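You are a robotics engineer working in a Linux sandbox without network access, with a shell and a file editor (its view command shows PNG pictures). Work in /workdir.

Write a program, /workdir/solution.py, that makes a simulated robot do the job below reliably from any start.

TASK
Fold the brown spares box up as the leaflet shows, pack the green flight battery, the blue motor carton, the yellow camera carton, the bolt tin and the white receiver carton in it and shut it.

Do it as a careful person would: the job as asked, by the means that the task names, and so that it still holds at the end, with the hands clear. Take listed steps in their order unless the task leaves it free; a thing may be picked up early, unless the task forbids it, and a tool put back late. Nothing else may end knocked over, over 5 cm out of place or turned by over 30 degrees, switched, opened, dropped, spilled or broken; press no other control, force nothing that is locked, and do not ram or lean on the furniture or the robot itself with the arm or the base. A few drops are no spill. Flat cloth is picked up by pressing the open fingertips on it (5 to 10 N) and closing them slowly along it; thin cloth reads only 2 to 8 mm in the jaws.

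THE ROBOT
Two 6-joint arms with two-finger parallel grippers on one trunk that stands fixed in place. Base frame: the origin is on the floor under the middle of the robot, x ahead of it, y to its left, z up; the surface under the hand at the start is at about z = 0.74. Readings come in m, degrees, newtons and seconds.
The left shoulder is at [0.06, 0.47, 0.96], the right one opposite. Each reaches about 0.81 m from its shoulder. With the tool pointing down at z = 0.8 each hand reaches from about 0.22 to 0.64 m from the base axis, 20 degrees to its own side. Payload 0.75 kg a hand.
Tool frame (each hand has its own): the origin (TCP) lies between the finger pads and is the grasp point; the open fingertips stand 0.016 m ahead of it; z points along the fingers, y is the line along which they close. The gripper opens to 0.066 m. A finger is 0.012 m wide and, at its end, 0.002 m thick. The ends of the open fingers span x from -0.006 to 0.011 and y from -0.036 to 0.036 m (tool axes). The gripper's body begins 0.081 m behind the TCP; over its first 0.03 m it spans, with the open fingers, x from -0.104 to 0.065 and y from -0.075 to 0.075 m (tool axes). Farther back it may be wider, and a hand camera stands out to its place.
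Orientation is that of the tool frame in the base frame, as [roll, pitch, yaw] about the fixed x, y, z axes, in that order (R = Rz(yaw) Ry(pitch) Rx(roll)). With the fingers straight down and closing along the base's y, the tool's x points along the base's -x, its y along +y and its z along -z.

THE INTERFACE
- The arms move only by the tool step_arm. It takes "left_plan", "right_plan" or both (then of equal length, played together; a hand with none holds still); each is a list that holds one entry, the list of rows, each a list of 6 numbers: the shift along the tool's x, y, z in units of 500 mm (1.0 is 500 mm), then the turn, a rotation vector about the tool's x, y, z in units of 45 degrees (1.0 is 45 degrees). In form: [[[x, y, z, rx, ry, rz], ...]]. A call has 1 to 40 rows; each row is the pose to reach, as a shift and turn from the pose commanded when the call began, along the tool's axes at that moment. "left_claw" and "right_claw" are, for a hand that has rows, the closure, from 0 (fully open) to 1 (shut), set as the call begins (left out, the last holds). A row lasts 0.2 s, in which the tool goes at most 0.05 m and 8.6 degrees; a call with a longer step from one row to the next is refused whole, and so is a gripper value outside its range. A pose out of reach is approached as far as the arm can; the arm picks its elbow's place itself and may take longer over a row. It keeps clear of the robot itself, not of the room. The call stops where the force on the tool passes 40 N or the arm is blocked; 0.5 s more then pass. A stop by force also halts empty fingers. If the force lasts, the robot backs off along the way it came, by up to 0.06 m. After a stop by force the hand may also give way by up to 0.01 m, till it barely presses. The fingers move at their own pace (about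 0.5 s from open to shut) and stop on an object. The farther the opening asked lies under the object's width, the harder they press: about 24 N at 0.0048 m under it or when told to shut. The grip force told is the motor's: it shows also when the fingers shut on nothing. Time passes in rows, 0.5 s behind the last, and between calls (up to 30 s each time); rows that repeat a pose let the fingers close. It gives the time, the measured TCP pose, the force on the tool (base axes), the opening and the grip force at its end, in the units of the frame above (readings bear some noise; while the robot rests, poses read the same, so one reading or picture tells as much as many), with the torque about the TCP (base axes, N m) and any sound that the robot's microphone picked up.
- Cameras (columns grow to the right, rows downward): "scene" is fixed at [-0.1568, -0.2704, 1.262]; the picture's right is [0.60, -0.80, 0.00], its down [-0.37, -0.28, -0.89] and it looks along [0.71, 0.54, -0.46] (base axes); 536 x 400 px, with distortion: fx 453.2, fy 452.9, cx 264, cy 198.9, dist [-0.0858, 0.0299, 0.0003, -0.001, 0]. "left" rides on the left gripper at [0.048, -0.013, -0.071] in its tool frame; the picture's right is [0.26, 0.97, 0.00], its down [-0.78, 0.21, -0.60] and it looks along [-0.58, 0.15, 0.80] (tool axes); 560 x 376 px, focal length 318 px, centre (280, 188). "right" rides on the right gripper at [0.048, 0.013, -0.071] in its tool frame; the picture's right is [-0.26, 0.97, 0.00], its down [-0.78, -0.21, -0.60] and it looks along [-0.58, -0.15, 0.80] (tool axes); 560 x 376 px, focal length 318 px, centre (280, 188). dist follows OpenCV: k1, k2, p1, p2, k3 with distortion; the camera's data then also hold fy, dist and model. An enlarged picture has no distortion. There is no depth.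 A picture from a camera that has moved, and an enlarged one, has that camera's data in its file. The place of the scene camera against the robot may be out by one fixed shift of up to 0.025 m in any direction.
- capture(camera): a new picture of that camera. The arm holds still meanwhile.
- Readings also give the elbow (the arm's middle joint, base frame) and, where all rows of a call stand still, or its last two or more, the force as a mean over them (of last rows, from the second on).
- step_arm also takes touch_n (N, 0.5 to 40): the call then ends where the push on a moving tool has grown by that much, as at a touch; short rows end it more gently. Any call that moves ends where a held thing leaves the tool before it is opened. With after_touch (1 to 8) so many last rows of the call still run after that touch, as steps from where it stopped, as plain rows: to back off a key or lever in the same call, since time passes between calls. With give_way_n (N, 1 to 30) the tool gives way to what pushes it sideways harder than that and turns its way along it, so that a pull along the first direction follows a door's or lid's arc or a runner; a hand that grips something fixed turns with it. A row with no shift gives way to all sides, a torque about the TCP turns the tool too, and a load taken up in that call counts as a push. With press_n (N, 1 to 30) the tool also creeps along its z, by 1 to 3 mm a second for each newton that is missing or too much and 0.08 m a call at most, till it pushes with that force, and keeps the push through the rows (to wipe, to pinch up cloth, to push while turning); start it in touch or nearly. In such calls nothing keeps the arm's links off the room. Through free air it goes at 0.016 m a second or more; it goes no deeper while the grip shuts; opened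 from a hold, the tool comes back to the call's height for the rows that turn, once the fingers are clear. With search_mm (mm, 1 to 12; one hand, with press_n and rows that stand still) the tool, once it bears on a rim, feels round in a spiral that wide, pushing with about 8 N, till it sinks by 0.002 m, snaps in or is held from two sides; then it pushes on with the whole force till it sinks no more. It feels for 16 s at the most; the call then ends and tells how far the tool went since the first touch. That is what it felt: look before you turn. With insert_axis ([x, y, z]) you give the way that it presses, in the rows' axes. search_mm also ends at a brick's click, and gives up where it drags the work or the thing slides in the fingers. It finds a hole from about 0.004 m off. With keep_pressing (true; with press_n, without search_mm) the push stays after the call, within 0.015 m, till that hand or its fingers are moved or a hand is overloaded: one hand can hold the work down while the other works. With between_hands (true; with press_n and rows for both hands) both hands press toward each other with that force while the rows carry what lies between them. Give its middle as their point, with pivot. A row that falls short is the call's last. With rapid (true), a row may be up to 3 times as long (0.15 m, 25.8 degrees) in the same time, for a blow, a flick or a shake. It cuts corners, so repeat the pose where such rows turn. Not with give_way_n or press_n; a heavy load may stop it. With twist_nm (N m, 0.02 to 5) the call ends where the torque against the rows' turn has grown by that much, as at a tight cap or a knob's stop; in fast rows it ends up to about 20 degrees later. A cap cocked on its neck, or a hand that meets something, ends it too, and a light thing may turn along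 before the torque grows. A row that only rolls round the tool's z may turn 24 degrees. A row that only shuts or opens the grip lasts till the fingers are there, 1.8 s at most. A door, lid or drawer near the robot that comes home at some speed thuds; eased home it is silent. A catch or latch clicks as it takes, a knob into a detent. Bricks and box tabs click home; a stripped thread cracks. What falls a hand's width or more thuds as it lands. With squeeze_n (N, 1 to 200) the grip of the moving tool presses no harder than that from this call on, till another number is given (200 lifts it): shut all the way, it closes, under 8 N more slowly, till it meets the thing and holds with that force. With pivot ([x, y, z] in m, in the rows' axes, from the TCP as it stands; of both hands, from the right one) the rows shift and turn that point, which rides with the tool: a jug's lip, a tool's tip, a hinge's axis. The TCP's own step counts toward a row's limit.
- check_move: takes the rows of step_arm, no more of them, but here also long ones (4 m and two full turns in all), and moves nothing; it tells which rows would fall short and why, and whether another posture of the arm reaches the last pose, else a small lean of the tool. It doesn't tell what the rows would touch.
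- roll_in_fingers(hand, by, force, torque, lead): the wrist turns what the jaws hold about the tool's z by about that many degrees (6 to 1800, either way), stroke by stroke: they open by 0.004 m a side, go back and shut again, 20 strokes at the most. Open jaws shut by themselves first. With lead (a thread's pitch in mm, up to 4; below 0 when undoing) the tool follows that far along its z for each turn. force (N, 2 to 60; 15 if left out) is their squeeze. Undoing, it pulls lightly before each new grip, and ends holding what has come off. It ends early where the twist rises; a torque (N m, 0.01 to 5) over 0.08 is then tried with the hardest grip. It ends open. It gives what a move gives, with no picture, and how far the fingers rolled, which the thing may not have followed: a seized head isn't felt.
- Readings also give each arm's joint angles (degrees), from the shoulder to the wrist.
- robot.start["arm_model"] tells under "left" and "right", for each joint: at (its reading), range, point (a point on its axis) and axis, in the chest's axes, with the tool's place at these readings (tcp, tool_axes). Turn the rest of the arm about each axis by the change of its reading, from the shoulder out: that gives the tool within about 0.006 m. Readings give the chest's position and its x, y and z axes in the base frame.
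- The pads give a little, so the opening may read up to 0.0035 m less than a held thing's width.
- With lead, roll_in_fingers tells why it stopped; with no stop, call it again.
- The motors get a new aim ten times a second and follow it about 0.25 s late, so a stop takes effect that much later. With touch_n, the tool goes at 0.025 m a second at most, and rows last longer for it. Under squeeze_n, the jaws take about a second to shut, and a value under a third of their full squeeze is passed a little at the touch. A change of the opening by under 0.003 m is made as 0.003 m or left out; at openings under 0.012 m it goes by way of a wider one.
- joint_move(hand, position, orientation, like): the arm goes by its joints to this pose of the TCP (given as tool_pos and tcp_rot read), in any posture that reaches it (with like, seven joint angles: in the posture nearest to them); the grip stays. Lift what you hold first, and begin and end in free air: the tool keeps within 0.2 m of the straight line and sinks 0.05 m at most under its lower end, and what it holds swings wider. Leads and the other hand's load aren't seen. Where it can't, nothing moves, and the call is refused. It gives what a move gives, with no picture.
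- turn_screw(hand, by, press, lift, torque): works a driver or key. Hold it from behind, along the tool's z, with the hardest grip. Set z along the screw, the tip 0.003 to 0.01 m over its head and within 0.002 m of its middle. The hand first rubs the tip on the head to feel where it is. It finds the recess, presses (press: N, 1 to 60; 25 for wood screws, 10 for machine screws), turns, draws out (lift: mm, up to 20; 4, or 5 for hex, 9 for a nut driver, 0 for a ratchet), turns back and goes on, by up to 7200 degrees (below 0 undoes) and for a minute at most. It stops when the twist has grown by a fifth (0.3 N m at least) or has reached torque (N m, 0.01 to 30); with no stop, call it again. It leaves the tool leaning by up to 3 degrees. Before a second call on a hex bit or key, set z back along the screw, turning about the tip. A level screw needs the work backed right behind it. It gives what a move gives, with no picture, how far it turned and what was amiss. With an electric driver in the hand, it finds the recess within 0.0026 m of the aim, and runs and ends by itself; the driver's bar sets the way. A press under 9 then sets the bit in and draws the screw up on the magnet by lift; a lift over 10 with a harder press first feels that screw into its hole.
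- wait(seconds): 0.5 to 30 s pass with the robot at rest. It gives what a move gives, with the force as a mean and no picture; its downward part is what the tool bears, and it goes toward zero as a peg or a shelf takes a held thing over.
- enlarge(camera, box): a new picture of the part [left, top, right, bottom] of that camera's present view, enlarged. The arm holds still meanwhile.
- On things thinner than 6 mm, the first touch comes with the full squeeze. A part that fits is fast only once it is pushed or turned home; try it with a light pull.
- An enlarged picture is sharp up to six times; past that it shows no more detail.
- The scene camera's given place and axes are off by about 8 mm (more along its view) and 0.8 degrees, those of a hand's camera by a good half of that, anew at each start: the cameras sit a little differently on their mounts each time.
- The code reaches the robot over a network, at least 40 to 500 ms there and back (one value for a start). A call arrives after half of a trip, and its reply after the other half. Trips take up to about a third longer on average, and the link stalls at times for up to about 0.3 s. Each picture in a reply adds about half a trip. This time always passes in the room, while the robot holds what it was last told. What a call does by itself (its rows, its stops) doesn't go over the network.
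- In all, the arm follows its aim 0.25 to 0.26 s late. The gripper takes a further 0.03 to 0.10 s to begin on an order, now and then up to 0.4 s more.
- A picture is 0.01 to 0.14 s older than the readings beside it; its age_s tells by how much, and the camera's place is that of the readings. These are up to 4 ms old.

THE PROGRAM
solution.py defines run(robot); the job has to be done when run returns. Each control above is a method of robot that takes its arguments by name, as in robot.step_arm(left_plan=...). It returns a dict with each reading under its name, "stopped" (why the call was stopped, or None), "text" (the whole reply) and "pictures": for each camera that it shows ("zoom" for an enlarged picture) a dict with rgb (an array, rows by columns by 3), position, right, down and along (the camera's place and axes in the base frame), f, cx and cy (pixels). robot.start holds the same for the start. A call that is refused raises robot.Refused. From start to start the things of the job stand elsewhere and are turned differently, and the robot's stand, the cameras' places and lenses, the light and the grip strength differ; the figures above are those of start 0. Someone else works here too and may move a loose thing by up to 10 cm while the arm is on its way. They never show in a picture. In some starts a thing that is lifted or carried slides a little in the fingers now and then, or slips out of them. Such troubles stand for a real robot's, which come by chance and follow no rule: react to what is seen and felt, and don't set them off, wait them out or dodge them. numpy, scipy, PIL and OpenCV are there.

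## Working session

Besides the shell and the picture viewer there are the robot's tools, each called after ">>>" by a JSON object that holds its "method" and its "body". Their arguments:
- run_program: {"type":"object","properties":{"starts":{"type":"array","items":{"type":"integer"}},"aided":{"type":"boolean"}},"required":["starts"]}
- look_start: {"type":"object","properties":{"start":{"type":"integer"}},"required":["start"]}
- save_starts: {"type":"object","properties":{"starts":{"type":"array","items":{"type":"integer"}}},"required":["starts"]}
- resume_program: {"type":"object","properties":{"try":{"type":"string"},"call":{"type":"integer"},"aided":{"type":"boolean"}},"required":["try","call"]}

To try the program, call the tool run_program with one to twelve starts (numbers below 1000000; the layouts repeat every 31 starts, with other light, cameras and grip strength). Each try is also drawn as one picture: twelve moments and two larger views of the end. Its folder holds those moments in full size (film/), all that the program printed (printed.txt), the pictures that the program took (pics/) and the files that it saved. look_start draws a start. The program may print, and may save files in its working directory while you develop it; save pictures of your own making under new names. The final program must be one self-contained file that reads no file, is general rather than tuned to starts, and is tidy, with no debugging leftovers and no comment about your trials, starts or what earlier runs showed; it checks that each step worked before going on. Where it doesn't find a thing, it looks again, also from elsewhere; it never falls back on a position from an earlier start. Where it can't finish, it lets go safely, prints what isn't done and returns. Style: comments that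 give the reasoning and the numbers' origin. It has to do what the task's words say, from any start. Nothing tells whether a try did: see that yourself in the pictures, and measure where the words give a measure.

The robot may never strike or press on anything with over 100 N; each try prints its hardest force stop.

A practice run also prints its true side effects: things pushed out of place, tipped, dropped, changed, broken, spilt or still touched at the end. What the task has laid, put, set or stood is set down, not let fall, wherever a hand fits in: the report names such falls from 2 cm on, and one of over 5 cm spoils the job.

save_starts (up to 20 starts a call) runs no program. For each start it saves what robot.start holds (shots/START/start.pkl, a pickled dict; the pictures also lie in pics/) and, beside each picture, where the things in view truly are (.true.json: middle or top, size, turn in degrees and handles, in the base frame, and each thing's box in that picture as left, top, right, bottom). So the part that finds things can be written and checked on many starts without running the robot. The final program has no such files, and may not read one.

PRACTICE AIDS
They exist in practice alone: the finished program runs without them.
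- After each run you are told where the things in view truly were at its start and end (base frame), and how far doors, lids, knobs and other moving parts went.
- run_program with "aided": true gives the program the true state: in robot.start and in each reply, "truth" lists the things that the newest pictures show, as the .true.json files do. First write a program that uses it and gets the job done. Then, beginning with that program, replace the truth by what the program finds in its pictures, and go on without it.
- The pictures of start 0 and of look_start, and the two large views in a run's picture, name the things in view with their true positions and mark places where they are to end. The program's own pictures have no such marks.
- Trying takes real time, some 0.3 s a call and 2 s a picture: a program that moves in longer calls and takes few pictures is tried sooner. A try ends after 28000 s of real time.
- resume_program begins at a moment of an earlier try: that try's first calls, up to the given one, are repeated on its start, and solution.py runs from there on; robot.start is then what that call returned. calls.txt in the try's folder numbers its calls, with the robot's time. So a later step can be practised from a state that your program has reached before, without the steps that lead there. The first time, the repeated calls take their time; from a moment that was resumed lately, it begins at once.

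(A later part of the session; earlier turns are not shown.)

```bash
cd /workdir; cat src/fold.py
```

```text
from survey import *
# ---------------------------------------------------------------- creasing

INNER, MIDDLE, OUTER = -1, 0, 1


class Stance:
    """A hand that works across a crease: the jaws close at right angles to it.

    Places are in mm from the crease: x outward, z up. 'roll' tips the hand's top inward, about
    the crease. Free choices, made for the arm's sake: which finger is the outer one ('flip'),
    a lean about the line along which the jaws close, and the place along the crease."""

    def __init__(self, arm, frame, flip=1, lean=0, along=0):
        self.arm, self.frame, self.flip, self.lean, self.along = arm, frame, flip, lean, along

    def tip(self, which, width):
        """The lowest point of that fingertip; its edge is 10 mm wide."""
        return finger(which * self.flip, width * MM) + X * 5 * MM * np.clip(-self.lean / 5, -1, 1)

    def at(self, which, x, z, roll, width):
        R = self.frame[:3, :3] @ spin(1, -np.radians(roll))
        R = tool(np.zeros(3), np.zeros(3), -R[:, 2], self.flip * R[:, 0])[:3, :3] @ spin(1, np.radians(self.lean))
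        return pose(R, apply(self.frame, np.array([x, self.along, z]) * MM) - R @ self.tip(which, width))

    def where(self, which):
        """x and z of a fingertip, as the readings have it."""
        return apply(inv(self.frame) @ self.arm.now, self.tip(which, self.arm.width / MM))[::2] / MM

    def go(self, rig, key, step=0.012, **options):
        for _ in range(2):
            try:
                return rig.move(self.arm, self.at(*key), step=step, about=self.tip(key[0], key[4]), **options)
            except Slipped:  # card that slides on a finger ends the call early
                continue

    def lag(self, key):
        """How far (mm) the fingertip has stayed above its aim."""
        return self.where(key[0])[1] - key[2]


def stance(bench, name, keys, places=(0,), most_lean=30):
    """The left hand's best stance at this crease for these poses, and how good it is."""
    options = [Stance(bench.rig.left, bench.box.crease(name), flip, lean, along) for flip in (1, -1)
               for lean in range(-most_lean, most_lean + 1, 10) for along in places]
    return bench.best(bench.rig.left, [(abs(s.lean) / 2 + abs(s.along) / 8, [s.at(*key) for key in keys], s) for s in options],
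                      f"work at the {name}")


def polar(r, angle, out=0.0):
    """The point r mm up a panel that stands at this angle, 'out' mm off its outer side."""
    a = np.radians(angle)
    return r * np.cos(a) + out * np.sin(a), r * np.sin(a) - out * np.cos(a)


def sprung(angle):
    """Where a crease comes to rest after it was bent this far (measured on this card)."""
    return 0.6 * (angle - 13)


PRESS = 17  # N on the fingertip that holds the blank down


def bear(rig, st, which, x, z, roll, width, force=PRESS):
    """Set one fingertip down at x, z and press with it. Returns where the readings have it."""
    arm, tip = st.arm, st.tip(which, width)
    arm.press, arm.drag = 0, np.zeros(3)
    path = rig.trace(arm, [st.at(which, x, z + 4, roll, width), st.at(which, x, z, roll, width)], 0.005, tip)
    rig.play({arm: path}, loaded=True, rest=0)
    arm.press, arm.press_at = force, tip
    rig.play({arm: [arm.aim]}, loaded=True, rest=0)
    return st.where(which)


class Rocker:
    """A hand whose inner fingertip pins the blank beside a crease while the hand rolls about that
    tip and the jaws move. Both jaws move alike, so the hand has to go along with them."""

    def __init__(self, bench, st, back, wide, height):
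        self.rig, self.st, self.arm, self.roll = bench.rig, st, st.arm, 0.0
        rig = self.rig
        bench.travel(st.arm, st.at(INNER, -back, height + 40, 0, wide), OPEN)
        rig.move(st.arm, st.at(INNER, -back, height + 18, 0, wide), st.at(INNER, -back, height + 8, 0, wide),
                 step=0.015, width=wide * MM, squeeze_n=200)
        x, z = -back - 0.7 * (st.where(INNER)[0] + back), 0.0
        if height < 3:
            # The outer tip has to graze the table, which may end before the panel does. So both
            # tips feel the card, and the hand rolls till the outer one is the card's 3 mm lower.
            outer = bear(rig, st, OUTER, x + 0.6 * wide, 0, -4, wide, 8)[1]
            st.arm.press = 0
            st.go(rig, (OUTER, x + 0.6 * wide, 8, 0, wide), loaded=True, rest=0)
            st.go(rig, (INNER, x, 8, 0, wide), loaded=True, rest=0)
            z = bear(rig, st, INNER, x, 0, 2, wide, 8)[1]
            self.roll = np.degrees((outer - 2.9 - z) / wide)
        self.x, self.z = bear(rig, st, INNER, x, z, self.roll, wide)

    @property
    def width(self):
        return self.arm.width / MM

    def to(self, roll, width, shut=0.0, squeeze=7, pace=3.5, press=PRESS):
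        """Roll while the jaws go to 'width'; they are told to shut by 'shut' mm more. Under 8 N
        they close 2.8 mm in a row, and they open faster than the arm can follow."""
        st, arm = self.st, self.arm
        for _ in range(2):
            n = int(max(abs(roll - self.roll) / pace, (self.width - width) / 2.8)) + 1
            path = [arm.aim]
            for k in range(1, n + 1):
                w = width if width > self.width else self.width + (width - self.width) * k / n
                path.append(arm.solve(st.at(INNER, self.x, self.z, self.roll + (roll - self.roll) * k / n, w), path[-1]))
                if path[-1] is None:
                    raise Trouble(f"the {arm.side} hand cannot roll there")
            arm.press, arm.press_at = press, st.tip(INNER, width)
            # While the jaws squeeze, a pull inward moves their load from the pinning finger to the outer one.
            arm.drag = -st.frame[:3, 0] * (0.33 if shut else 0)
            try:
                self.rig.play({arm: path[1:]}, {arm: (width - shut) * MM}, loaded=True, rest=0, squeeze_n=squeeze)
                self.roll = roll
                break
            except Slipped:  # the panel's edge has begun to slide on the finger, as it has to
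                x, z = st.where(OUTER) - st.where(INNER)
                self.roll = np.degrees(np.arctan2(z, x))

    def leave(self):
        """Ease off and open in steps: a rolled hand that opens at once rams its lower fingertip into
        the table. The blank stays pinned until the panel has sprung back."""
        self.arm.press, self.arm.drag = 7, np.zeros(3)
        self.rig.play({self.arm: [self.arm.aim]}, loaded=True, rest=0)
        for _ in range(6):
            width = min(self.width + 8 / np.sin(np.radians(max(self.roll, 20))), 66)
            self.to(self.roll, width, squeeze=200, press=7)
            if width > 58:
                break
        self.arm.press = 0
        back = self.arm.goal @ pose(p=-Z * 0.025)
        self.rig.move(self.arm, back, shifted(back, Z * 0.04), step=0.015, rest=0)


def carried(length, back, up, roll):
    """The opening at this roll if the panel's edge sticks to the outer finger 'up' mm above the tip."""
    a = np.radians(roll)
    along, across = back * np.cos(a), back * np.sin(a) + up
    return along + np.sqrt(max(length ** 2 - across ** 2, 0))


def peel(bench, st, length, back):
    """Raise a flat panel: the outer fingertip grips its 3 mm cut edge and carries it round."""
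    hand = Rocker(bench, st, back, min(back + length + 7, 66), 0)
    level = hand.roll
    hand.to(level, back + length, 8, 11)
    hand.to(level + 4, hand.width, 8, 11, pace=1)
    hand.to(20, hand.width - 1, 7, 11)
    hand.to(42, hand.width - 3.5, 5, 9)
    hand.leave()
    return 48


def bend(bench, st, length, angle):
    """Take a low panel on: it is carried by its edge, since that slides on the finger only when
    50 degrees steeper than the hand's roll. If it gets steep enough so, the closing jaws push it
    round the crease. Returns the angle that it aimed at."""
    edge, height = polar(length, angle, 1.5)
    back = 61.5 - edge
    hand = Rocker(bench, st, back, 66, height)
    hand.to(0, back + edge, 5)
    for roll in (22, 44):
        hand.to(roll, max(carried(length, back, height - 3, roll), hand.width - 10), 3)
    most = 44 + np.degrees(np.arcsin(min((0.7 * back + height - 3) / length, 1)))
    if most > 86:
        most = 128
        width = back * np.sin(np.radians(most - 5)) / np.sin(np.radians(most - 49))
        while hand.width > width + 2:
            before, step = hand.width, min(12, hand.width - width)
            hand.to(44, before - step)
            if hand.width > before - 0.4 * step:
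                break
    hand.leave()
    return most


def fold_over(bench, name, length, most):
    """Take a standing panel by its faces and turn it about its crease. The hand can follow it to
    135 degrees; from there the upper fingertip presses it on."""
    rig, arm, angle = bench.rig, bench.rig.left, bench.box.angle[name]
    start, rest = max(angle, 78), sprung(most) + 3
    askew = np.radians(start - angle)

    def held(a, r=length - 11):
        return MIDDLE, *polar(r, a), a - 90, 3

    def pushed(a):
        return OUTER, *polar(length - 11, a, 1.5), 45, 12

    st = stance(bench, name, [held(start, length + 35), held(start), held(110), held(135)], (0, 25, -25))[0]
    bench.travel(arm, st.at(*held(start, length + 35)), (24 + 2 * length * np.sin(askew)) * MM)
    st.go(rig, held(start, length * np.cos(askew) - 11), 0.015)
    rig.grip(arm, 0, rows=4, squeeze_n=200)
    if arm.width < 1 * MM:
        raise Trouble("it is not between the jaws")
    rig.move(arm, *[st.at(*held(a)) for a in np.linspace(start, min(most, 135), 7)], step=0.014)
    if most > 137:
        # At 137 degrees the roots of a side's ears meet the floor; each degree more takes 2 N.
        for a, force in ((137, 2), (146, 14), (most + 5, 24)):
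            arm.press, arm.press_at, arm.drag = force, st.tip(OUTER, 12), -st.frame[:3, 0] * 0.3
            st.go(rig, pushed(a), 0.005, width=12 * MM, loaded=True)
        arm.press = 0
        st.go(rig, pushed(135), 0.005, loaded=True, rest=0)
        st.go(rig, held(135), 0.005, width=0, loaded=True)
    rig.move(arm, *[st.at(*held(a)) for a in np.linspace(min(most, 135), rest, 5)], step=0.014)
    rig.grip(arm, 24 * MM, rows=1)
    st.go(rig, held(rest, length + 35), 0.02, rest=0)
    return most


# For each kind of panel: its length and the pin's place behind the crease for the first lift (mm), the
# angle at which it has to rest at the least, and how far it is bent for that. The sides must stand
# upright, or their ears prop the inner wall. Wings and flap are left short: their spring holds the lid.
CREASING = {"side": (51.5, 8, 77, 150), "wing": (43, 8, 58, 125), "flap": (44, 8, 68, 132), "wall": (51, 3.5, 42, 128)}
ROCKING = [(INNER, -10, 0, 0, 66), (INNER, -10, 0, 44, 50), (INNER, -30, 0, 0, 66), (INNER, -30, 0, 44, 25), (INNER, -20, 80, 0, 66)]


def crease(bench, name):
    """Card springs back by almost half, and the jaws span little more than a panel, so the panel
    is taken up in three or four goes, with a look after each."""
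    length, back, least, most = CREASING[name.split()[-1]]
    point = apply(PANELS[name].crease, -X * 0.03) / MM

    def stands():
        return bench.track(point, {name: (0, 93)})[name] >= least

    def go():
        angle = bench.box.angle[name]
        if angle > 52:
            reached = fold_over(bench, name, length, most)
        else:
            st = stance(bench, name, ROCKING, (0, 25, -25))[0]
            reached = peel(bench, st, length, back) if angle < 8 else bend(bench, st, length, angle)
        bench.box = bench.box.bent({name: sprung(reached)})

    bench.track(point)
    bench.until(stands, go, f"fold the {name} up", 10)


# ---------------------------------------------------------------- moving the box

def berth(bench, y, extra, name):
    """A way to the best place for the box; none if it is well where it is. Near x = 0.42, with the
    lid to the right, the left arm reaches every crease. 'extra' are points (mm) where the fingers will
    need room. Where the table is crowded, the crease that comes next, 'name', goes first: the hand
    has to pin it on the table and within 0.52 m of the shoulder, also when rolled inward."""
    box, ground = bench.box, bench.ground
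    skin = np.vstack(Box(np.eye(4), box.angle).slabs())[::2]
    needed = np.vstack([skin, np.pad(extra, ((0, 0), (0, 1))) * MM])
    now = np.r_[box.place[:2, 3], np.degrees(heading_of(box.place)) % 360]

    def place(p):
        return on_table(p[0], p[1], np.radians(p[2]), box.place[2, 3])

    def crowding(p, points):
        points = apply(place(p), points)
        return max(0.012 - min(ground.at(ground.to_things, points).min(), points[:, 0].min() - 0.13), 0) / MM

    def cost(p):
        work = apply(place(p) @ PANELS[name].crease, np.outer([-0.008, -0.12], X))[:, :2]
        far = np.linalg.norm(work - bench.rig.left.chain.shoulder[:2], axis=1).max() - 0.52
        misses = np.r_[(p - [0.42, y, 178]) / [0.015, 0.07, 7], max(far, 0) / 0.02, max(ground.EDGE + 0.005 - work[0, 0], 0) / 0.005]
        return np.sum(misses ** 2) + crowding(p, needed) / 3

    goal = min((np.array([x, v, a]) for x in np.arange(0.39, 0.48, 0.01) for v in np.arange(0.1, 0.47, 0.01)
                for a in range(158, 191, 4)), key=cost)
    if cost(now) < cost(goal) + 0.8:
        return []
    t = np.linspace(0, 1, 17)[:, None]
    ways = [(np.hypot(dx, dy) * 50 + abs(goal[2] + turn - now[2]) / 30, now + t * (goal + [0, 0, turn] - now) + np.sin(np.pi * t) * [dx, dy, 0])
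            for dx in np.arange(-0.12, 0.1, 0.03) for dy in np.arange(-0.09, 0.1, 0.03) for turn in (-360, 0, 360)]
    return [place(p) for p in min(ways, key=lambda way: way[0] + sum(crowding(p, skin) for p in way[1]) / 4)[1]]


def wall_grips(bench, name):
    """Grips from above on a standing wall: (cost, pose in the box's axes)."""
    frame = inv(bench.box.place) @ bench.box.crease(name)
    return [(abs(lean) / 4, Stance(bench.rig.left, frame, flip, lean).at(MIDDLE, -3.2 if name == "front wall" else 1, 16, 0, 30))
            for flip in (1, -1) for lean in range(-40, 41, 10)]


def carry_by_wall(bench, poses):
    """Take the wall at the first pose, go through the others and let go."""
    rig, arm = bench.rig, bench.rig.left
    bench.travel(arm, shifted(poses[0], Z * 0.06), 36 * MM)
    rig.move(arm, poses[0], step=0.015, rest=0)
    rig.grip(arm, 0, rows=4, squeeze_n=200)
    if not 0.001 < arm.width < 0.014:
        raise Trouble("the wall is not between the jaws")
    rig.move(arm, *poses[1:], step=0.014)
    rig.grip(arm, 30 * MM, rows=2)
    rig.move(arm, shifted(poses[-1], Z * 0.06), step=0.02, rest=0)


def slide(bench, wall, *needs):
    """Slide the box to its berth by a standing wall, with a new grip where the wrist runs out."""
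    def go():
        way = berth(bench, *needs)
        for end in (17, 12, 8, 4):
            options = [(cost, [shifted(way[0] @ G, Z * 0.06)] + [B @ G for B in way[:end]], G) for cost, G in wall_grips(bench, wall)]
            if max(ease(bench.rig.left, poses) for _, poses, _ in options) > 0:
                break
        G = bench.best(bench.rig.left, options, f"take the {wall}", 30 * MM)[0]
        carry_by_wall(bench, [B @ G for B in way[:end]])
        bench.box = Box(way[end - 1], bench.box.angle)

    def there():
        bench.track((0, 30, 0), {wall: (60, 93)} if "side" in wall else None)
        return not berth(bench, *needs)

    if berth(bench, *needs):
        bench.until(there, go, "slide the box within reach", 5)


def pin(bench):
    """The right hand holds the lid down with both open fingertips, so that the blank cannot slide."""
    rig, arm = bench.rig, bench.rig.right
    if arm.pinning:
        return
    options = []
    for x, y in ((0, 335), (0, 295), (0, 255), (40, 335), (-40, 335)):
        point = apply(bench.box.place, np.array([x, y, 2]) * MM)
        out = unit((point - arm.chain.shoulder) * [1, 1, 0])
        for lean in range(0, 51, 10):
            for flip in (1, -1):
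                T = tool(TIP + X * 5 * MM * flip * (lean > 0), point, rot(np.cross(out, Z), lean) @ -Z, flip * np.cross(Z, out))
                options.append((lean / 5 + (335 - y + abs(x)) / 20, [shifted(T, Z * 0.06), T], T))
    T = bench.best(arm, options, "hold the lid down")[0]
    bench.travel(arm, shifted(T, Z * 0.06), OPEN)
    rig.move(arm, shifted(T, Z * 0.01), step=0.02, rest=0)
    rig.move(arm, T, step=0.005, rest=0)
    arm.press, arm.press_at, arm.drag, arm.pinning = 14, TIP, np.zeros(3), True
    rig.play({arm: [arm.aim]}, loaded=True)


def unpin(bench):
    arm = bench.rig.right
    if arm.pinning:
        arm.press, arm.pinning = 0, False
        bench.rig.move(arm, shifted(arm.goal, Z * 0.01), shifted(arm.goal, Z * 0.06), step=0.015, loaded=True)
    bench.travel(arm, PARK)


# ---------------------------------------------------------------- ears and walls

def holding(box, name, point, toward, flip, lean):
    """The tool pose that pinches this point of a panel (mm on the flat blank), with the fingers
    pointing 'toward' along the panel and leaning in its plane."""
    along = spin(2, np.radians(lean)) @ np.r_[toward, 0.0]
    return box.frame(name) @ tool(TIP, np.r_[np.array(point) * MM, CARD / 2], along, flip * Z)


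def fold_ear(bench, name):
    """A push on an ear only slides the light blank, so the jaws take the ear and turn it, far enough
    for it to rest nearly square."""
    rig, arm, side, most = bench.rig, bench.rig.left, PANELS[name].parent, 160
    sx, sy = np.sign(PANELS[name].crease[:2, 3])

    def look():
        # Seen from the box's middle, an ear that is not in stands out against the table.
        return bench.track((sx * 80, sy * 80, 0), {side: (70, 93), name: (-18, 90)}, (-0.35 * sx, 0, 0))[name] > 50

    def go():
        pin(bench)
        look()
        box = bench.box
        start, wall = box.angle[name], (box.angle[side] + 88) / 2

        def poses(flip, lean):
            def at(ear, height=130):
                return holding(box.bent({name: ear, side: wall}), name, (sx * height, sy * 128), (-sx, 0), flip, lean)
            return ([at(start, 180)] + [at(a) for a in np.linspace(start, most, 12)]
                    + [at(a) for a in np.linspace(most, sprung(most), 6)] + [at(sprung(most), 180)])

        above, held, *turn, away = bench.best(arm, [(abs(a) / 3, poses(f, a), poses(f, a)) for f in (1, -1) for a in range(-30, 31, 10)],
                                              f"take the {name}", 30 * MM)[0]
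        bench.travel(arm, above, 30 * MM)
        rig.move(arm, held, step=0.015, rest=0)
        rig.grip(arm, 0, squeeze_n=10)
        if arm.width < 1 * MM:
            raise Trouble("it is not between the jaws")
        rig.move(arm, *turn, step=0.016)
        rig.grip(arm, 24 * MM, rows=1, squeeze_n=200)
        rig.move(arm, away, step=0.02, rest=0)
        bench.box = box.bent({name: sprung(most)})

    bench.until(look, go, f"turn the {name} in")


def raise_front(bench):
    """Take the half raised inner wall, crease it fully while the table holds the front wall, and
    then carry the front wall up by it."""
    rig, arm, box = bench.rig, bench.rig.left, bench.box
    start, front = max(box.angle["inner wall"], 62), max(box.angle["front wall"], 0)

    def poses(flip, lean, most):
        def at(front, inner, reach=184):
            return holding(box.bent({"front wall": front, "inner wall": min(inner, 155 - front)}), "inner wall", (0, -reach), (0, 1), flip, lean)
        rest = sprung(most)
        return [[at(front, start, 235), at(front, start)],
                [at(0, a) for a in np.linspace(start, 138, 7)] if front < 10 else [at(front, start)],
                [at(front, a) for a in ((120, 100, 75) if front < 10 else (75,))],
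                [shifted(at(a, 75), -Z * 2 * MM) for a in np.linspace(front, 92, 8)] + [at(a, 75) for a in (75, 60, sprung(92))],
                [at(sprung(92), 75, 225)]]

    options = [(abs(a) / 4, poses(f, a, 92)) for f in (1, -1) for a in range(-30, 31, 10)]
    down, over, back, up, away = bench.best(arm, [(cost, sum(p, []), p) for cost, p in options], "take the inner wall", 30 * MM)[0]
    bench.travel(arm, down[0], 52 * MM)
    rig.move(arm, down[1], step=0.015, rest=0)
    rig.grip(arm, 0, rows=4, squeeze_n=200)
    if arm.width < 1 * MM:
        raise Trouble("it is not between the jaws")
    # A push on the table keeps the narrow wall top flat, so that the outer crease takes the bend.
    arm.press, arm.press_at, arm.drag = 8, TIP + Z * 0.035, np.zeros(3)
    rig.move(arm, *over, step=0.012, loaded=True)
    arm.press = 0
    rig.move(arm, *back, step=0.016, loaded=True, rest=0)
    rig.move(arm, *up, step=0.014)
    rig.grip(arm, 24 * MM, rows=1)
    rig.move(arm, *away, step=0.02, rest=0)
    bench.box = box.bent({"front wall": sprung(92), "inner wall": 75})


LOCKED = {"front wall": 89.5, "wall top": 85, "inner wall": 95, "left side": 89, "right side": 89,
          "left front ear": 90, "right front ear": 90}


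def roll_over(bench):
    """One fingertip pushes the inner wall along its arc, which brings the front wall upright. Then the
    jaws sink over the two like a fork, and squeeze them together at the floor, where the tabs find
    their slots. True if they were heard to click."""
    rig, angle = bench.rig, bench.box.angle

    def pushing(front, off=0):
        top = front + angle["wall top"]
        return INNER, *np.sum([polar(51, front), polar(6.3, top), polar(27, top + angle["inner wall"] + 4, 1.5 + off)], 0), -38, 42

    arc = [pushing(a) for a in np.linspace(angle["front wall"], 90, 6)]
    fork = [(OUTER, 2, z, roll, width) for z, roll, width in
            ((38, -35, 39), (35, -31, 39), (33, -25, 36), (30, -18, 36), (24, -8, 36), (14, 0, 36), (3.5, 2, 36))]
    start = pushing(angle["front wall"], 22)
    st = stance(bench, "front wall", arc[::5] + fork[::3], most_lean=10)[0]
    bench.travel(st.arm, shifted(st.at(*start), Z * 0.04), 42 * MM)
    rig.move(st.arm, st.at(*start), *[st.at(*key) for key in arc], squeeze_n=200)
    for key in fork:
        st.go(rig, key, 0.004, width=key[4] * MM, loaded=True)
        for roll in (-4, 0) * 4:  # rocking helps the ears' corners to slide down under the wall
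            if st.lag(key) < 4:
                break
            st.go(rig, (*key[:3], key[3] + roll, key[4]), 0.004, loaded=True)
    rig.text = ""
    for roll in (2, 0, -6, 2, -6, 2):
        st.go(rig, (OUTER, 1.5, 3, roll, max(st.arm.width / MM - 8, 9)), 0.004, width=0, loaded=True)
        if st.arm.width < 10 * MM and roll > 0:
            break
    rig.grip(st.arm, 30 * MM, rows=2)
    st.go(rig, (MIDDLE, -3, 90, 0, 30), 0.015)
    bench.box = bench.box.bent(LOCKED)
    return "click" in rig.text
```

```bash
cd /workdir; for s in 1 20 24 26; do echo "== $s"; W=130 ./lg 073 $s; done
```

```text
== 1
cal [7, 7] 0.68 [ 5.2 -4.4 2.4]
 37 99s spot green 0.90 e [3.9 2.7 0. ] -1 @[ 452. -177. 760.]
 39 103s spot blue 0.82 e [ 3.1 -0.9 0. ] 1 @[ 322. -189. 759.]
 39 103s spot blue 0.70 e [11.1 1.1 0. ] -2 @[ 322. -189. 759.]
 39 103s spot blue 0.70 e [11.1 1.1 0. ] -2 @[ 322. -189. 759.]
 41 108s spot yellow 0.82 e [3.9 1.5 0. ] 1 @[ 396. -227. 759.]
 41 108s spot yellow 0.65 e [-1.1 0.5 0. ] -2 @[ 396. -227. 759.]
 41 108s spot yellow 0.72 e [ 2.9 11.5 0. ] 1 @[ 396. -227. 759.]
 43 112s spot bolt 0.95 e [3.6 2.1 0. ] -10 @[ 521. -212. 756.]
 47 118s spot white 0.96 e [3.2 1.7 0. ] -1 @[ 553. -141. 756.]
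CK cal 48 123s
 best work at the left side -2 1 10 -25
 52 129s fit 0.95 e -1,-0,0.1 @392,273,166
 PRINT fold the right side up: row 1 (left hand): the held thing left the tool; the commanded pose is now 
 WITHDRAW left Slipped('row 1 (left hand): the held thing left the tool; the commanded pose is now the measured one')
 74 165s fit 0.99 e -1,-1,0.5 @401,269,165 RS 21/23
 90 196s fit 1.00 e -2,-2,0.6 @400,269,165 RS 34/36
 112 235s fit 0.99 e -2,-3,0.4 @405,268,165 RS 69/70
 STOP 119 row 3 (left hand):  40 N 
 PRINT fold the right side up: row 3 (left hand):  40 N (the read
 WITHDRAW left Stopped('row 3 (left hand):  40 N 
 126 258s fit 0.89 e -1,-0,1.0 @442,249,160 RS 80/80
CK s1 126 258s
 136 280s fit 1.00 e 0,1,0.8 @418,328,178 RS 80/80
 140 287s fit 0.99 e 0,1,0.8 @418,328,178
 best work at the left side -2 1 10 -25
 PRINT fold the left side up: row 1 (left hand): the held thing left the tool; the commanded pose is now t
 WITHDRAW left Slipped('row 1 (left hand): the held thing left the tool; the commanded pose is now the measured one')
 162 323s fit 0.84*6 e -1,2,0.7 @410,327,179 LS 24/21
 176 352s fit 0.82*6 e -1,1,1.0 @409,328,179 LS 35/38
 197 390s fit 1.07 e -0,2,0.6 @404,327,179 LS 71/70
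 213 418s fit 1.07 e -2,-1,0.4 @404,333,179 LS 84/83
CK s2 213 418s
 222 433s fit 0.96 e -1,1,0.6 @404,332,179 LS 83/83? LFE -8/-8
 233 460s fit 0.98 e -1,2,0.8 @403,332,180 LS 84/83? LFE 78/79
 237 466s fit 0.94 e -1,1,0.7 @404,332,180 RS 79/80 RFE -0/0
 248 500s fit 0.98 e -0,1,0.7 @403,332,180 RS 80/81 RFE 75/80
 252 507s fit 1.09 e -0,2,0.6 @403,332,179
 273 543s fit 0.86 e -1,1,0.8 @404,332,180 IW 15/15?
 287 565s fit 0.86 e -1,1,0.8 @404,332,180 IW 27/26?
 301 589s fit 0.85*6 e -1,1,0.8 @404,332,180 IW 35/34?
 320 624s fit 0.90 e -1,1,0.8 @404,333,180 IW 64/62?
CK i 320 624s
 332 652s fit 0.91 e -1,1,0.8 @404,333,180 FW 37/38? IW 73/70
CK u 332 652s
False
 STOP 360 row 8 (left hand): the arm was blocked; the commanded pose is now the measured 
FAILED in travel
 rig.swing(arm, *max(ways, key=lambda way: way[0])[1][[3, 15, 18]], width=width)
 ~~~~~~~~~^^^^^^^^^^^^^^^^^^^^^^^^^^^^^^^^^^^^^^^^^^^^^^^^^^^^^^^^^^^^^^^^^^^^^^
 File "solution.py", line 408, in swing
 self.play({arm: np.array([np.interp(marks, rows, joint) for joint in fine.T]).T}, None if width is None else {arm: width})
 ~~~~~~~~~^^^^^^^^^^^^^^^^^^^^^^^^^^^^^^^^^^^^^^^^^^^^^^^^^^^^^^^^^^^^^^^^^^^^^^^^^^^^^^^^^^^^^^^^^^^^^^^^^^^^^^^^^^^^^^^^^
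 File "solution.py", line 379, in play
 raise (Slipped if "left the tool" in stopped else Stopped)(stopped)
<run_path>.Stopped: row 8 (left hand): the arm was blocked; the commanded pose is now the measured one

== 20
cal [7, 7] 0.5 [0.9 3.9 0.5]
 37 99s spot green 0.93 e [-3.3 -0.6 0. ] 1 @[ 488. -131. 760.]
 39 102s spot blue 0.84 e [-3.1 -1.4 0. ] 0 @[ 360. -104. 759.]
 39 102s spot blue 0.71 e [-11.1 -0.4 0. ] 0 @[ 360. -104. 759.]
 39 102s spot blue 0.71 e [-11.1 -0.4 0. ] 0 @[ 360. -104. 759.]
 41 107s spot yellow 0.85 e [-2.6 -0.9 0. ] -3 @[ 420. -162. 759.]
 41 107s spot yellow 0.69 e [-8.6 0.1 0. ] 0 @[ 420. -162. 759.]
 41 107s spot yellow 0.72 e [-0.6 9.1 0. ] 0 @[ 420. -162. 759.]
 43 112s spot white 0.54 e [-204.3 -150.5 -6. ] 13 @[ 595. -126. 756.]
 43 112s spot white 0.55 e [-204.3 -147.5 -6. ] 16 @[ 595. -126. 756.]
 43 112s spot white 0.56 e [-200.3 -147.5 -6. ] 13 @[ 595. -126. 756.]
 47 119s spot bolt 0.90 e [-4.8 -3.1 0. ] 7 @[ 544. -185. 756.]
 49 122s spot white 0.96 e [-3.3 -3.5 0. ] 1 @[ 595. -126. 756.]
CK cal 50 128s
 best work at the right side -5 -1 0 0
 54 135s fit 0.99 e -0,1,-0.0 @529,355,155
 best work at the right side -5 -1 0 0
 PRINT fold the right side up: row 1 (left hand): the held thing left the tool; the commanded pose is now 
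 WITHDRAW left Slipped('row 1 (left hand): the held thing left the tool; the commanded pose is now the measured one')
 76 174s fit 1.00 e -0,1,-0.0 @538,352,155 RS 22/22
 best work at the right side -8 -1 0 0
 90 199s fit 1.00 e -0,0,-0.1 @540,352,155 RS 34/34
 best work at the right side -8 -1 0 0
 111 233s fit 1.00 e 0,-0,0.0 @543,351,156 RS 67/67
 best work at the right side 0 -1 0 0
 TXT 118 left hand out of reach, approached as far as the arm can: row 1 (row 1: joint 2 at its end (1 is at the shoulder); short 
 127 259s fit 1.05 e -1,-0,-0.5 @541,353,156 RS 79/79
CK s1 127 259s
 137 283s fit 1.00 e -0,1,-0.6 @421,329,178 RS 79/79
 141 290s fit 0.98 e -0,2,-0.6 @421,328,178
 best work at the left side -2 1 10 -25
 164 329s fit 0.96*6 e 0,-1,-0.3 @386,328,180 LS 0/0
 187 368s fit 0.96*6 e 0,-1,-0.2 @352,326,183 LS -0/0
 210 408s fit 0.96 e 0,-1,-0.2 @335,321,185 LS 0/0
 233 441s fit 1.00 e 0,-0,0.1 @325,317,187 LS -0/0
 256 474s fit 1.00 e -0,-1,-0.7 @323,317,187 LS -0/-0
 279 507s fit 1.00 e -0,-1,-0.7 @323,317,187 LS -0/-0
 302 540s fit 1.00 e -0,-1,-0.7 @323,317,187 LS -0/-0
 325 573s fit 1.00 e -0,-1,-0.6 @323,317,187 LS 2/-0
 348 606s fit 1.00 e 1,-1,-0.7 @323,317,187 LS 2/-0
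 371 639s fit 1.00 e 0,-1,-0.7 @323,317,187 LS 1/-0
FAILED Traceback (most recent call last):
 File "solution.py", line 1730, in run
 try: f(robot)
 ~^^^^^^^
 File "solution.py", line 1751, in run
 crease(bench,second); checkpoint('s2',bench)
 ~~~~~~^^^^^^^^^^^^^^
 File "solution.py", line 1431, in crease
 bench.until(stands, go, f"fold the {name} up", 10)
 ~~~~~~~~~~~^^^^^^^^^^^^^^^^^^^^^^^^^^^^^^^^^^^^^^^
 File "solution.py", line 1045, in until
 raise Trouble(f"could not {what}")
<run_path>.Trouble: could not fold the left side up

== 24
cal [7, 7] 0.78 [-1.7 4.4 0.2]
 37 101s spot blue 0.87 e [-4. -2.9 0. ] -2 @[ 533. -286. 759.]
 37 101s spot blue 0.70 e [-12. -2.9 0. ] 1 @[ 533. -286. 759.]
 37 101s spot blue 0.70 e [-12. -2.9 0. ] 1 @[ 533. -286. 759.]
 39 106s spot yellow 0.81 e [-3.8 -1.6 0. ] 4 @[ 471. -231. 759.]
 39 106s spot yellow 0.66 e [-8.8 -1.6 0. ] 1 @[ 471. -231. 759.]
 39 106s spot yellow 0.72 e [-1.8 8.4 0. ] 1 @[ 471. -231. 759.]
 41 111s spot bolt 0.93 e [-3.7 -2.2 0. ] 5 @[ 346. -213. 756.]
 43 114s spot white 0.96 e [-4. -2. 0.] -1 @[ 297. -273. 756.]
 49 125s spot green 0.94 e [-3.9 -4.4 0. ] -1 @[ 404. -264. 760.]
CK cal 50 129s
 best work at the left side -8 1 10 0
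 54 136s fit 0.81*6 e 0,1,-0.1 @413,205,169
 PRINT fold the right side up: row 1 (left hand): the held thing left the tool; the commanded pose is now 
 WITHDRAW left Slipped('row 1 (left hand): the held thing left the tool; the commanded pose is now the measured one')
 76 174s fit 0.87 e 0,-0,-0.3 @421,202,169 RS 24/23
 best work at the right side 2 1 0 0
 90 198s fit 0.88 e -1,-1,-0.2 @423,201,169 RS 41/40
 best work at the right side 2 1 0 0
 109 229s fit 0.88 e -0,-1,-0.2 @425,199,169 RS 70/70
 125 257s fit 0.84*6 e 2,1,-0.7 @425,198,170 RS 84/82
CK s1 125 257s
 135 281s fit 0.87 e 2,-0,-0.3 @420,240,178 RS 84/82
 139 287s fit 0.92 e 2,0,-0.4 @419,239,178
 best work at the left side -4 1 10 0
 160 322s fit 0.92 e -1,0,0.1 @410,239,179 LS 21/20
 best work at the left side -3 1 10 0
 174 345s fit 0.90 e 0,1,-1.0 @409,237,179 LS 35/38
 best work at the left side -2 1 10 0
 193 376s fit 1.18 e 0,1,-0.4 @404,237,180 LS 67/68
 209 404s fit 1.35 e -0,2,-0.7 @404,242,180 LS 82/83
CK s2 209 404s
 218 418s fit 0.79*6 e -1,-0,-0.5 @405,243,180 LS 83/83? LFE -7/-8
 229 451s fit 0.99 e 0,-1,-0.8 @406,244,179 LS 84/83? LFE 82/80
 233 457s fit 0.91 e 0,1,-0.9 @406,242,179 RS 83/81 RFE -6/-6
 244 491s fit 0.99 e 2,1,-0.9 @404,242,179 RS 84/82 RFE 77/80
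 248 498s fit 0.93 e 2,0,-0.8 @403,243,179
 270 535s fit 1.01 e 0,-0,-0.9 @406,244,179 IW 15/17?
 284 558s fit 0.97 e 0,0,-0.9 @406,243,179 IW 28/26?
 298 580s fit 0.97 e -0,0,-0.9 @406,243,179 IW 37/35?
 317 610s fit 1.01 e 0,-0,-0.9 @406,243,179 IW 67/66
CK i 317 610s
 329 638s fit 0.93 e -0,-1,-0.6 @405,244,180 FW 33/36? IW 77/72
CK u 329 638s
False
 STOP 356 row 9 (left hand): the arm was blocked; the commanded pose is now the measured 
FAILED in travel
 rig.swing(arm, *max(ways, key=lambda way: way[0])[1][[3, 15, 18]], width=width)
 ~~~~~~~~~^^^^^^^^^^^^^^^^^^^^^^^^^^^^^^^^^^^^^^^^^^^^^^^^^^^^^^^^^^^^^^^^^^^^^^
 File "solution.py", line 408, in swing
 self.play({arm: np.array([np.interp(marks, rows, joint) for joint in fine.T]).T}, None if width is None else {arm: width})
 ~~~~~~~~~^^^^^^^^^^^^^^^^^^^^^^^^^^^^^^^^^^^^^^^^^^^^^^^^^^^^^^^^^^^^^^^^^^^^^^^^^^^^^^^^^^^^^^^^^^^^^^^^^^^^^^^^^^^^^^^^^
 File "solution.py", line 379, in play
 raise (Slipped if "left the tool" in stopped else Stopped)(stopped)
<run_path>.Stopped: row 9 (left hand): the arm was blocked; the commanded pose is now the measured one

== 26
cal [7, 7] 0.62 [ 6.3 -2.1 0.8]
 37 100s spot green 0.90 e [-0.7 2.1 0. ] -2 @[ 482. -302. 760.]
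 39 103s spot blue 0.88 e [-1.8 -1.6 0. ] 0 @[ 353. -281. 759.]
 41 106s spot yellow 0.89 e [-0.5 -0.3 0. ] 0 @[ 415. -336. 759.]
 45 113s spot white 0.96 e [-1.8 -0.2 0. ] -2 @[ 589. -291. 756.]
 51 122s spot bolt 0.91 e [-2.4 -0.5 0. ] 4 @[ 541. -352. 756.]
CK cal 52 127s
 best work at the right side -14 1 0 -25
 56 134s fit 0.99 e -1,1,0.0 @477,140,178
 best work at the right side -14 1 0 -25
 PRINT fold the right side up: row 1 (left hand): the held thing left the tool; the commanded pose is now 
 WITHDRAW left Slipped('row 1 (left hand): the held thing left the tool; the commanded pose is now the measured one')
 78 166s fit 0.98 e -1,1,-0.3 @483,137,177 RS 20/24
 best work at the right side -17 1 0 -25
 92 190s fit 0.99 e -1,1,-0.3 @484,136,177 RS 36/36
 best work at the right side -17 1 0 -25
 111 222s fit 0.97 e -1,2,0.2 @489,132,177 RS 68/68
 best work at the right side -9 1 20 0
 TXT 118 left hand out of reach, approached as far as the arm can: row 1 (row 1: joint 2 at its end (1 is at the shoulder); short 
 127 250s fit 0.97 e 0,-0,0.5 @485,132,177 RS 80/81
CK s1 127 250s
 137 270s fit 0.97 e 0,-0,0.0 @418,226,178 RS 80/81
 141 277s fit 1.00 e 0,-1,-0.0 @418,227,178
 best work at the left side -1 1 0 -25
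 162 311s fit 0.75*6 e 2,1,-0.4 @389,225,179 LS 14/18
 176 339s fit 0.94 e 2,2,0.4 @376,224,180 LS 34/32
 196 369s fit 0.89 e 1,2,-0.3 @357,221,181 LS 6/13
 218 399s fit 0.95 e 2,3,0.4 @331,221,183 LS 23/24
 232 422s fit 1.04 e 2,2,-0.2 @311,220,184 LS 33/29
 252 453s fit 0.88 e 1,2,0.0 @292,221,185 LS 6/13
 274 484s fit 0.78*6 e 2,2,0.2 @283,221,181 LS 16/24
 296 531s fit 0.78*18 e 2,3,0.4 @281,222,180 LS 28/31
 310 559s fit 0.98 e -0,-0,-0.0 @281,226,180 LS 38/37
 STOP 320 row 4 (left hand):  40 N 
 PRINT fold the left side up: row 4 (left hand):  40 N (the readi
 WITHDRAW left Stopped('row 4 (left hand):  40 N 
 TXT 324 heard: thud, thud
FAILED 1, in run
 crease(bench,second); checkpoint('s2',bench)
 ~~~~~~^^^^^^^^^^^^^^
 File "solution.py", line 1431, in crease
 bench.until(stands, go, f"fold the {name} up", 10)
 ~~~~~~~~~~~^^^^^^^^^^^^^^^^^^^^^^^^^^^^^^^^^^^^^^^
 File "solution.py", line 1043, in until
 if done():
 ~~~~^^
 File "solution.py", line 1419, in stands
 return bench.track(point, {name: (0, 93)})[name] >= least
 ~~~~~~~~~~~^^^^^^^^^^^^^^^^^^^^^^^^
 File "solution.py", line 1706, in g
 r=f(*a,**k); after(r,*a,**k); return r
 File "solution.py", line 1081, in track
 raise Trouble("the box is not to be seen as expected")
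<run_path>.Trouble: the box is not to be seen as expected
```

```bash
cd /workdir; cat src/track.py
```

```text
from box import *
# ---------------------------------------------------------------- finding the box

def colours(shot):
    """Brightness as a share of the table's, brownness beyond the table's, and tint (how far green
    lies under the mean of red and blue). The table is what is grey and not dark."""
    if "colours" not in shot:
        rgb = cv2.GaussianBlur(shot["rgb"].astype(np.float32), (3, 3), 0)
        light = rgb.sum(2)
        brown, tint = (rgb @ np.float32([[1, 1], [0, -2], [-1, 1]]) / (light[..., None] + 60)).transpose(2, 0, 1)
        grey = (np.abs(brown - 0.01) < 0.07) & (np.abs(tint) < 0.04) & (light > 200) & (shot["open"] > 0)
        level = np.percentile(brown[grey], 35) if grey.any() else 0.0
        grey &= np.abs(brown - level) < 0.02
        shot["colours"] = light / (np.median(light[grey]) if grey.any() else 350.0), brown - np.float32(level), tint
    return shot["colours"]


def evidence(shot):
    """+1 where a picture shows card or wood, -1 where it shows something grey like the table, 0 at
    the robot and at all that has a colour. Under any lamp card is 0.13 browner than the table."""
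    if "evidence" not in shot:
        light, brown, tint = colours(shot)
        known = (light > np.where(brown > 0.06, 0.25, 0.5)) & (np.abs(tint + 0.01) < 0.06) & (np.abs(brown - 0.08) < 0.14)
        shot["evidence"] = np.float32(np.clip((brown - 0.06) / 0.03, -1, 1) * known * shot["open"])
    return shot["evidence"]


class Ground:
    """The table from above, in cells of 5 mm."""

    CELL = 5 * MM
    LOW = np.array([0.1, -0.7])
    SHAPE = (160, 320)
    EDGE = 0.32  # the table's near edge lies before this x, wherever the robot stands

    def __init__(self, height):
        self.height = height
        self.points = np.dstack([np.indices(self.SHAPE).transpose(1, 2, 0) * self.CELL + self.LOW,
                                 np.full(self.SHAPE, height)])
        self.votes = np.zeros(self.SHAPE + (3,), np.float32)  # seen at all, as table, as wood

    def drape(self, shot, image):
        """An image of this camera, laid on the table; 0 where the camera does not look."""
        points = apply(inv(shot["pose"]), self.points)
        uv = pixels(shot, points)
        seen = in_view(shot, uv) & (points[..., 2] > 0.6 * np.linalg.norm(points, axis=2))
        return (sample(image, uv).T * seen.T).T

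    def find(self, box, shots, near=None):
        """Slide and turn the box's outline over the pictures. Returns its best place and the
        share of the outline and of a grey rim round it that fits there."""
        seen = np.float32(np.clip(sum(self.drape(s, evidence(s)) for s in shots), -1, 1))
        headings, allowed = np.radians(range(0, 360, 3)), 1
        if near is not None:
            headings = heading_of(near) + np.radians(range(-9, 10, 3))
            allowed = np.linalg.norm(self.points - near[:3, 3], axis=2) < 0.09
        slabs, found = Box(np.eye(4), box.angle).slabs(), []
        for heading in headings:
            inside = np.zeros((161, 161), np.uint8)
            for slab in slabs:
                cells = (slab @ spin(2, heading).T)[:, 1::-1] / self.CELL + 80
                cv2.fillConvexPoly(inside, cv2.convexHull(np.int32(cells * 16)), 1, shift=4)
            rim = np.ones((11, 11))
            stencil = (2 * np.float32(inside) - cv2.dilate(inside, rim)) * (1 - 0.7 * np.float32(cv2.erode(inside, rim)))
            fits = cv2.filter2D(seen, -1, stencil / np.abs(stencil).sum(), borderType=cv2.BORDER_CONSTANT) * allowed
            found.append((fits.max(), heading, np.unravel_index(fits.argmax(), fits.shape)))
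        share, heading, cell = max(found)
        return pose(spin(2, heading), self.points[cell]), share

    def add(self, shot, box):
        """Count what a picture shows of each cell; the box hides what lies behind it."""
        light, brown, tint = colours(shot)
        grey = (np.abs(brown) < 0.035) & (np.abs(tint) < 0.035) & (np.abs(light - 0.95) < 0.42)
        shown = shot["open"] * (1 - cv2.dilate(painted(shot, box.slabs()), np.ones((7, 7))))
        self.votes += self.drape(shot, np.float32(np.dstack([shown, shown * grey, shown * (evidence(shot) > 0.5)])))

    def clear(self, box):
        """Under the box and just round it there is nothing else."""
        under = np.zeros(self.SHAPE, np.uint8)
        for slab in box.slabs():
            cv2.fillConvexPoly(under, cv2.convexHull(np.int32((slab[:, :2] - self.LOW)[:, ::-1] / self.CELL + 0.5)), 1)
        self.votes[cv2.dilate(under, np.ones((5, 5))) > 0] = 99, 99, 0

    def update(self, goods=()):
        """How far each cell lies from all that is on the table ('to_things'), and from all but the
        goods and the board that they stand on ('to_tall'). What was not seen counts as a thing."""
        seen, grey, wood = self.votes.transpose(2, 0, 1)
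        x = self.points[..., 0]
        bare = (grey > 0.45 * seen + 0.1) | (x < self.EDGE)
        under = np.zeros(self.SHAPE, bool)
        for thing in goods:
            under |= thing.distance(self.points) < 0.025
        parts = cv2.connectedComponents(np.uint8((wood > 0.45 * seen + 0.1) | under))[1]
        self.board = np.isin(parts, parts[under]) & ~bare

        def distance(free):
            things = cv2.morphologyEx(np.uint8(~free), cv2.MORPH_OPEN, np.ones((3, 3)))
            return (cv2.distanceTransform(1 - things, cv2.DIST_L2, 5) - cv2.distanceTransform(things, cv2.DIST_L2, 5)) * self.CELL

        self.to_things, self.to_tall = distance(bare), distance(bare | self.board)

    def at(self, cells, points):
        i = np.clip(np.rint((points[..., :2] - self.LOW) / self.CELL).astype(int), 0, np.array(self.SHAPE) - 1)
        return cells[i[..., 0], i[..., 1]]


def outline_edges(box, shot, reach):
    """For each panel, the edges that the camera sees against the table. Of a cut edge's two
    corners, that one counts whose one face is turned to the camera and the other away."""
    cover, found, expected = np.float32(painted(shot, box.slabs())), {}, 0
    for name, panel in PANELS.items():
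        view = inv(shot["pose"]) @ box.frame(name)
        eye, outward = inv(view)[:3, 3], np.cross(panel.along, Z)
        upper = (eye[2] > CARD / 2) != (((eye - panel.rim) * outward).sum(1) > 0)
        points, outward = panel.rim + np.outer(upper, Z) * CARD, outward + np.outer(2 * upper - 1, Z)
        uv, n = normals(shot, view, points, panel.along, outward)
        beyond = uv[:, None] + np.array([2.5, 6])[:, None] * n[:, None]
        free = (sample(cover, beyond).sum(1) == 0) & in_view(shot, uv, 8) & (apply(view, points)[:, 2] > 0.05)
        free &= sample(shot["open"], beyond).all(1)
        if free.any():
            found[name] = card_edges(shot, view, points[free], panel.along[free], outward[free], reach)
            expected += (sample(evidence(shot), beyond[free])[:, 1] != 0).sum()
    return found, expected


def refit(box, shots, loose):
    """Fit the box's place and the creases {name: (least, most)} to pictures; all other bent creases
    may give a little. Returns the share of its outline that the pictures bear out, and the box."""
    names, known = [name for name in PANELS if name in loose or box.angle[name]], box.angle
    views = [inv(shot["pose"]) for shot in shots]
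    for reach in (26, 13, 6, 3):
        if reach in (26, 6):
            for name, (least, most) in loose.items():
                trials = [box.bent({name: a}) for a in np.arange(least, most + 1, 3.0)]
                box = max(trials, key=lambda b: sum(np.vdot(np.float32(painted(s, b.slabs())), evidence(s)) for s in shots)
                          - 3 * abs(b.angle[name] - box.angle[name]))
        found = [outline_edges(box, shot, reach) for shot in shots]
        prior = np.array([(box if name in loose else Box(box.place, known)).angle[name] for name in names])
        doubt = np.array([8 if name in loose else 1 for name in names])  # degrees, for the cost of a pixel

        def moved(x):
            return Box(box.place @ on_table(x[0] * 0.01, x[1] * 0.01, x[2] * 0.07, 0), known | dict(zip(names, prior + doubt * x[3:])))

        def offsets(b):
            return np.concatenate([[]] + [e.misfit(view @ b.frame(name)) for view, (edges, _) in zip(views, found)
                                          for name, e in edges.items()])

        def misfit(x):
            scale = max(0.7, reach / 6)
            off = offsets(moved(x)) / scale
            return np.r_[x, scale * np.sign(off) * np.sqrt(np.log1p(off ** 2))]

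        box = moved(least_squares(misfit, np.zeros(3 + len(names)), max_nfev=8, ftol=1e-3).x)
    return (np.abs(offsets(box)) < 1.6).sum() / max(sum(expected for _, expected in found), 60), box
```

```bash
cd /workdir; ./dt 073 20 '^ +1(4[2-9]|5[0-9]|60) ' ; echo; ./dt 073 24 '^ +1(4[0-9]|5[0-7]) '
```

```text
 142 298s l swing<travel [-152.5 20.2 58.2] [-86.4 19.8 57.7] w=66.1 g=0 F=[12. -6. 0.] | RS=79 @419,327,1,178
 143 300s l __init__ [-152. 21.1 26.4] [-85.9 20.6 25.5] w=66.1 g=0 F=[-3. 2. 4.] | RS=79 @419,327,1,178
 144 302s l bear<__init__ [-127.7 20.9 19.6] [-61.7 20.7 23.6] w=66.1 g=0 F=[-1. -1. 3.] | RS=79 @419,327,1,178
 145 303s l bear<__init__ [-122. 18.7 7.7] [-56.1 18.1 13.1] w=66.1 g=0 F=[-2. 1. 3.] | RS=79 @419,327,1,178
 146 303s l go [-128.6 20. 27.4] [-62.5 19.6 26.9] w=66.1 g=0 F=[-13. 5. -4.] | RS=79 @419,327,1,178
 147 305s l go [-154.3 20.2 26.] [-88.2 19.6 25.1] w=66.1 g=0 F=[12. -4. 2.] | RS=79 @419,327,1,178
 148 306s l bear<__init__ [-153.4 20.1 17.9] [-87.4 19.9 15.1] w=66.1 g=0 F=[-5. 2. 2.] | RS=79 @419,327,1,178
 149 307s l bear<__init__ [-150.1 18.8 11.3] [-84. 18.5 9.2] w=66.1 g=0 F=[-1. 0. 3.] | RS=79 @419,327,1,178
 150 308s l bear<__init__ [-156.1 21.6 20.6] [-90.1 20.9 23.9] w=66.1 g=0 F=[13. -6. 2.] | RS=79 @419,327,1,178
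 151 309s l bear<__init__ [-148.2 17.5 0.9] [-82.4 17.4 6.3] w=66.1 g=0 F=[-2. 0. 3.] | RS=79 @419,327,1,178
 152 310s l to<peel [-147.4 17.8 1.] [-95.1 17.4 5.3] w=52.4 g=3 F=[-18. 4. 2.] | RS=78 @400,326,2,179
 153 312s l to<peel [-147.1 19.5 2.2] [-102.1 17.9 3.5] w=45.1 g=2 F=[-14. 4. 4.] | RS=78 @388,325,1,180
 154 314s l to<peel [-140.3 18.9 15.8] [-103.3 17.4 4.] w=38.9 g=0 F=[-8. 5. 6.] | RS=78 @384,325,1,-180
 155 316s l to<peel [-126.3 18.7 24.9] [-102.2 17.5 4.5] w=31.6 g=0 F=[-4. 4. 10.] | RS=78 @385,325,1,-180
 156 317s l leave<peel [-126.2 16.5 25.2] [-103.8 15.1 6.2] w=29.4 g=0 F=[1. 1. 0.] | RS=78 @385,325,1,-180
 157 319s l to<leave [-136.8 18.4 34.2] [-105.6 16.5 7.3] w=41.2 g=0 F=[2. 0. -6.] | RS=78 @385,325,1,180
 158 320s l to<leave [-147.8 20.1 45.7] [-107.8 18.1 10.8] w=53.2 g=0 F=[-1. 0. -5.] | RS=78 @385,325,1,180
 159 321s l to<leave [-156. 20.2 52.7] [-107. 17.4 9.8] w=65.2 g=0 F=[1. -0. -5.] | RS=78 @385,325,1,180
 160 323s l leave [-144.8 26.6 124.6] [-97. 23.9 80.4] w=65.2 g=0 F=[-0. -1. -6.] | RS=78 @385,325,1,180

 140 294s l swing<travel [-152.9 -4.8 41.6] [-87. -5. 41.9] w=65.9 g=0 F=[4. -1. 3.] | RS=82 @423,235,2,178
 141 295s l __init__ [-151.8 -4.4 9.1] [-85.9 -5.1 9.5] w=65.9 g=0 F=[-1. 1. 3.] | RS=82 @423,235,2,178
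 142 297s l bear<__init__ [-128.3 -4.4 1.9] [-63. -4.6 6.3] w=65.5 g=0 F=[-4. 2. 10.] | RBE=-6 RS=82 @422,235,1,178
 143 298s l bear<__init__ [-128.4 -4.4 1.6] [-63. -4.8 5.9] w=65.5 g=0 F=[6. -2. 16.] | RBE=-6 RS=82 @422,235,1,178
 144 299s l go [-127.2 -5.8 7.9] [-61.3 -6.1 8.2] w=65.9 g=0 F=[-15. 6. -6.] | RBE=-6 RS=82 @421,235,2,178
 145 300s l go [-153.6 -5.9 7.3] [-87.7 -6.4 7.2] w=65.9 g=0 F=[14. -6. 3.] | RS=82 @421,235,2,178
 146 301s l bear<__init__ [-153.5 -6.6 4.3] [-87.6 -7.5 2.4] w=65.9 g=1 F=[-3. -0. 12.] | RS=82 @421,235,1,178
 147 302s l bear<__init__ [-153.6 -6.4 4.2] [-87.8 -7.4 2.1] w=65.9 g=0 F=[1. -2. 17.] | RS=82 @421,235,1,178
 148 304s l bear<__init__ [-154.9 -4.1 -0.5] [-89.5 -4.5 2.7] w=65.5 g=0 F=[18. -9. 4.] | RS=82 @422,235,1,178
 149 304s l bear<__init__ [-155.5 -4.3 -1.5] [-90.5 -4.4 1.6] w=65.1 g=0 F=[12. -5. 22.] | RS=82 @422,235,1,178
 150 306s l to<peel [-146.6 -4.1 -0.8] [-90.7 -4.4 1.7] w=55.9 g=12 F=[-16. 6. 16.] | RS=82 @425,235,1,178
 151 307s l to<peel [-146.3 -3.6 2.7] [-90.8 -4. 1.8] w=55.5 g=10 F=[-16. 6. 17.] | LS=4 RS=82 @422,236,1,178
 152 310s l to<peel [-141. -2.9 21.4] [-90.4 -3.3 2.8] w=54.0 g=10 F=[-12. 5. 20.] | LS=26 RS=82 @422,236,1,178
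 153 312s l to<peel [-131.2 -0.9 35.9] [-96. -2. 4.2] w=47.4 g=7 F=[-5. -1. 18.] | LS=44 RS=82 @417,236,1,179
 154 313s l leave<peel [-131.2 -1.1 36.3] [-96. -2.2 4.5] w=47.4 g=7 F=[-1. 0. 9.] | LS=44 RS=82 @417,236,1,179
 155 314s l to<leave [-141.1 -0.8 44.8] [-97. -1.4 4.6] w=59.6 g=0 F=[0. -0. 3.] | LS=20 RS=82 @415,236,1,179
 156 316s l leave [-129. 2. 96.9] [-84.8 0.4 56.9] w=59.6 g=0 F=[-5. 3. -6.] | LS=20 RBE=-6 RS=82 @411,235,2,179
```

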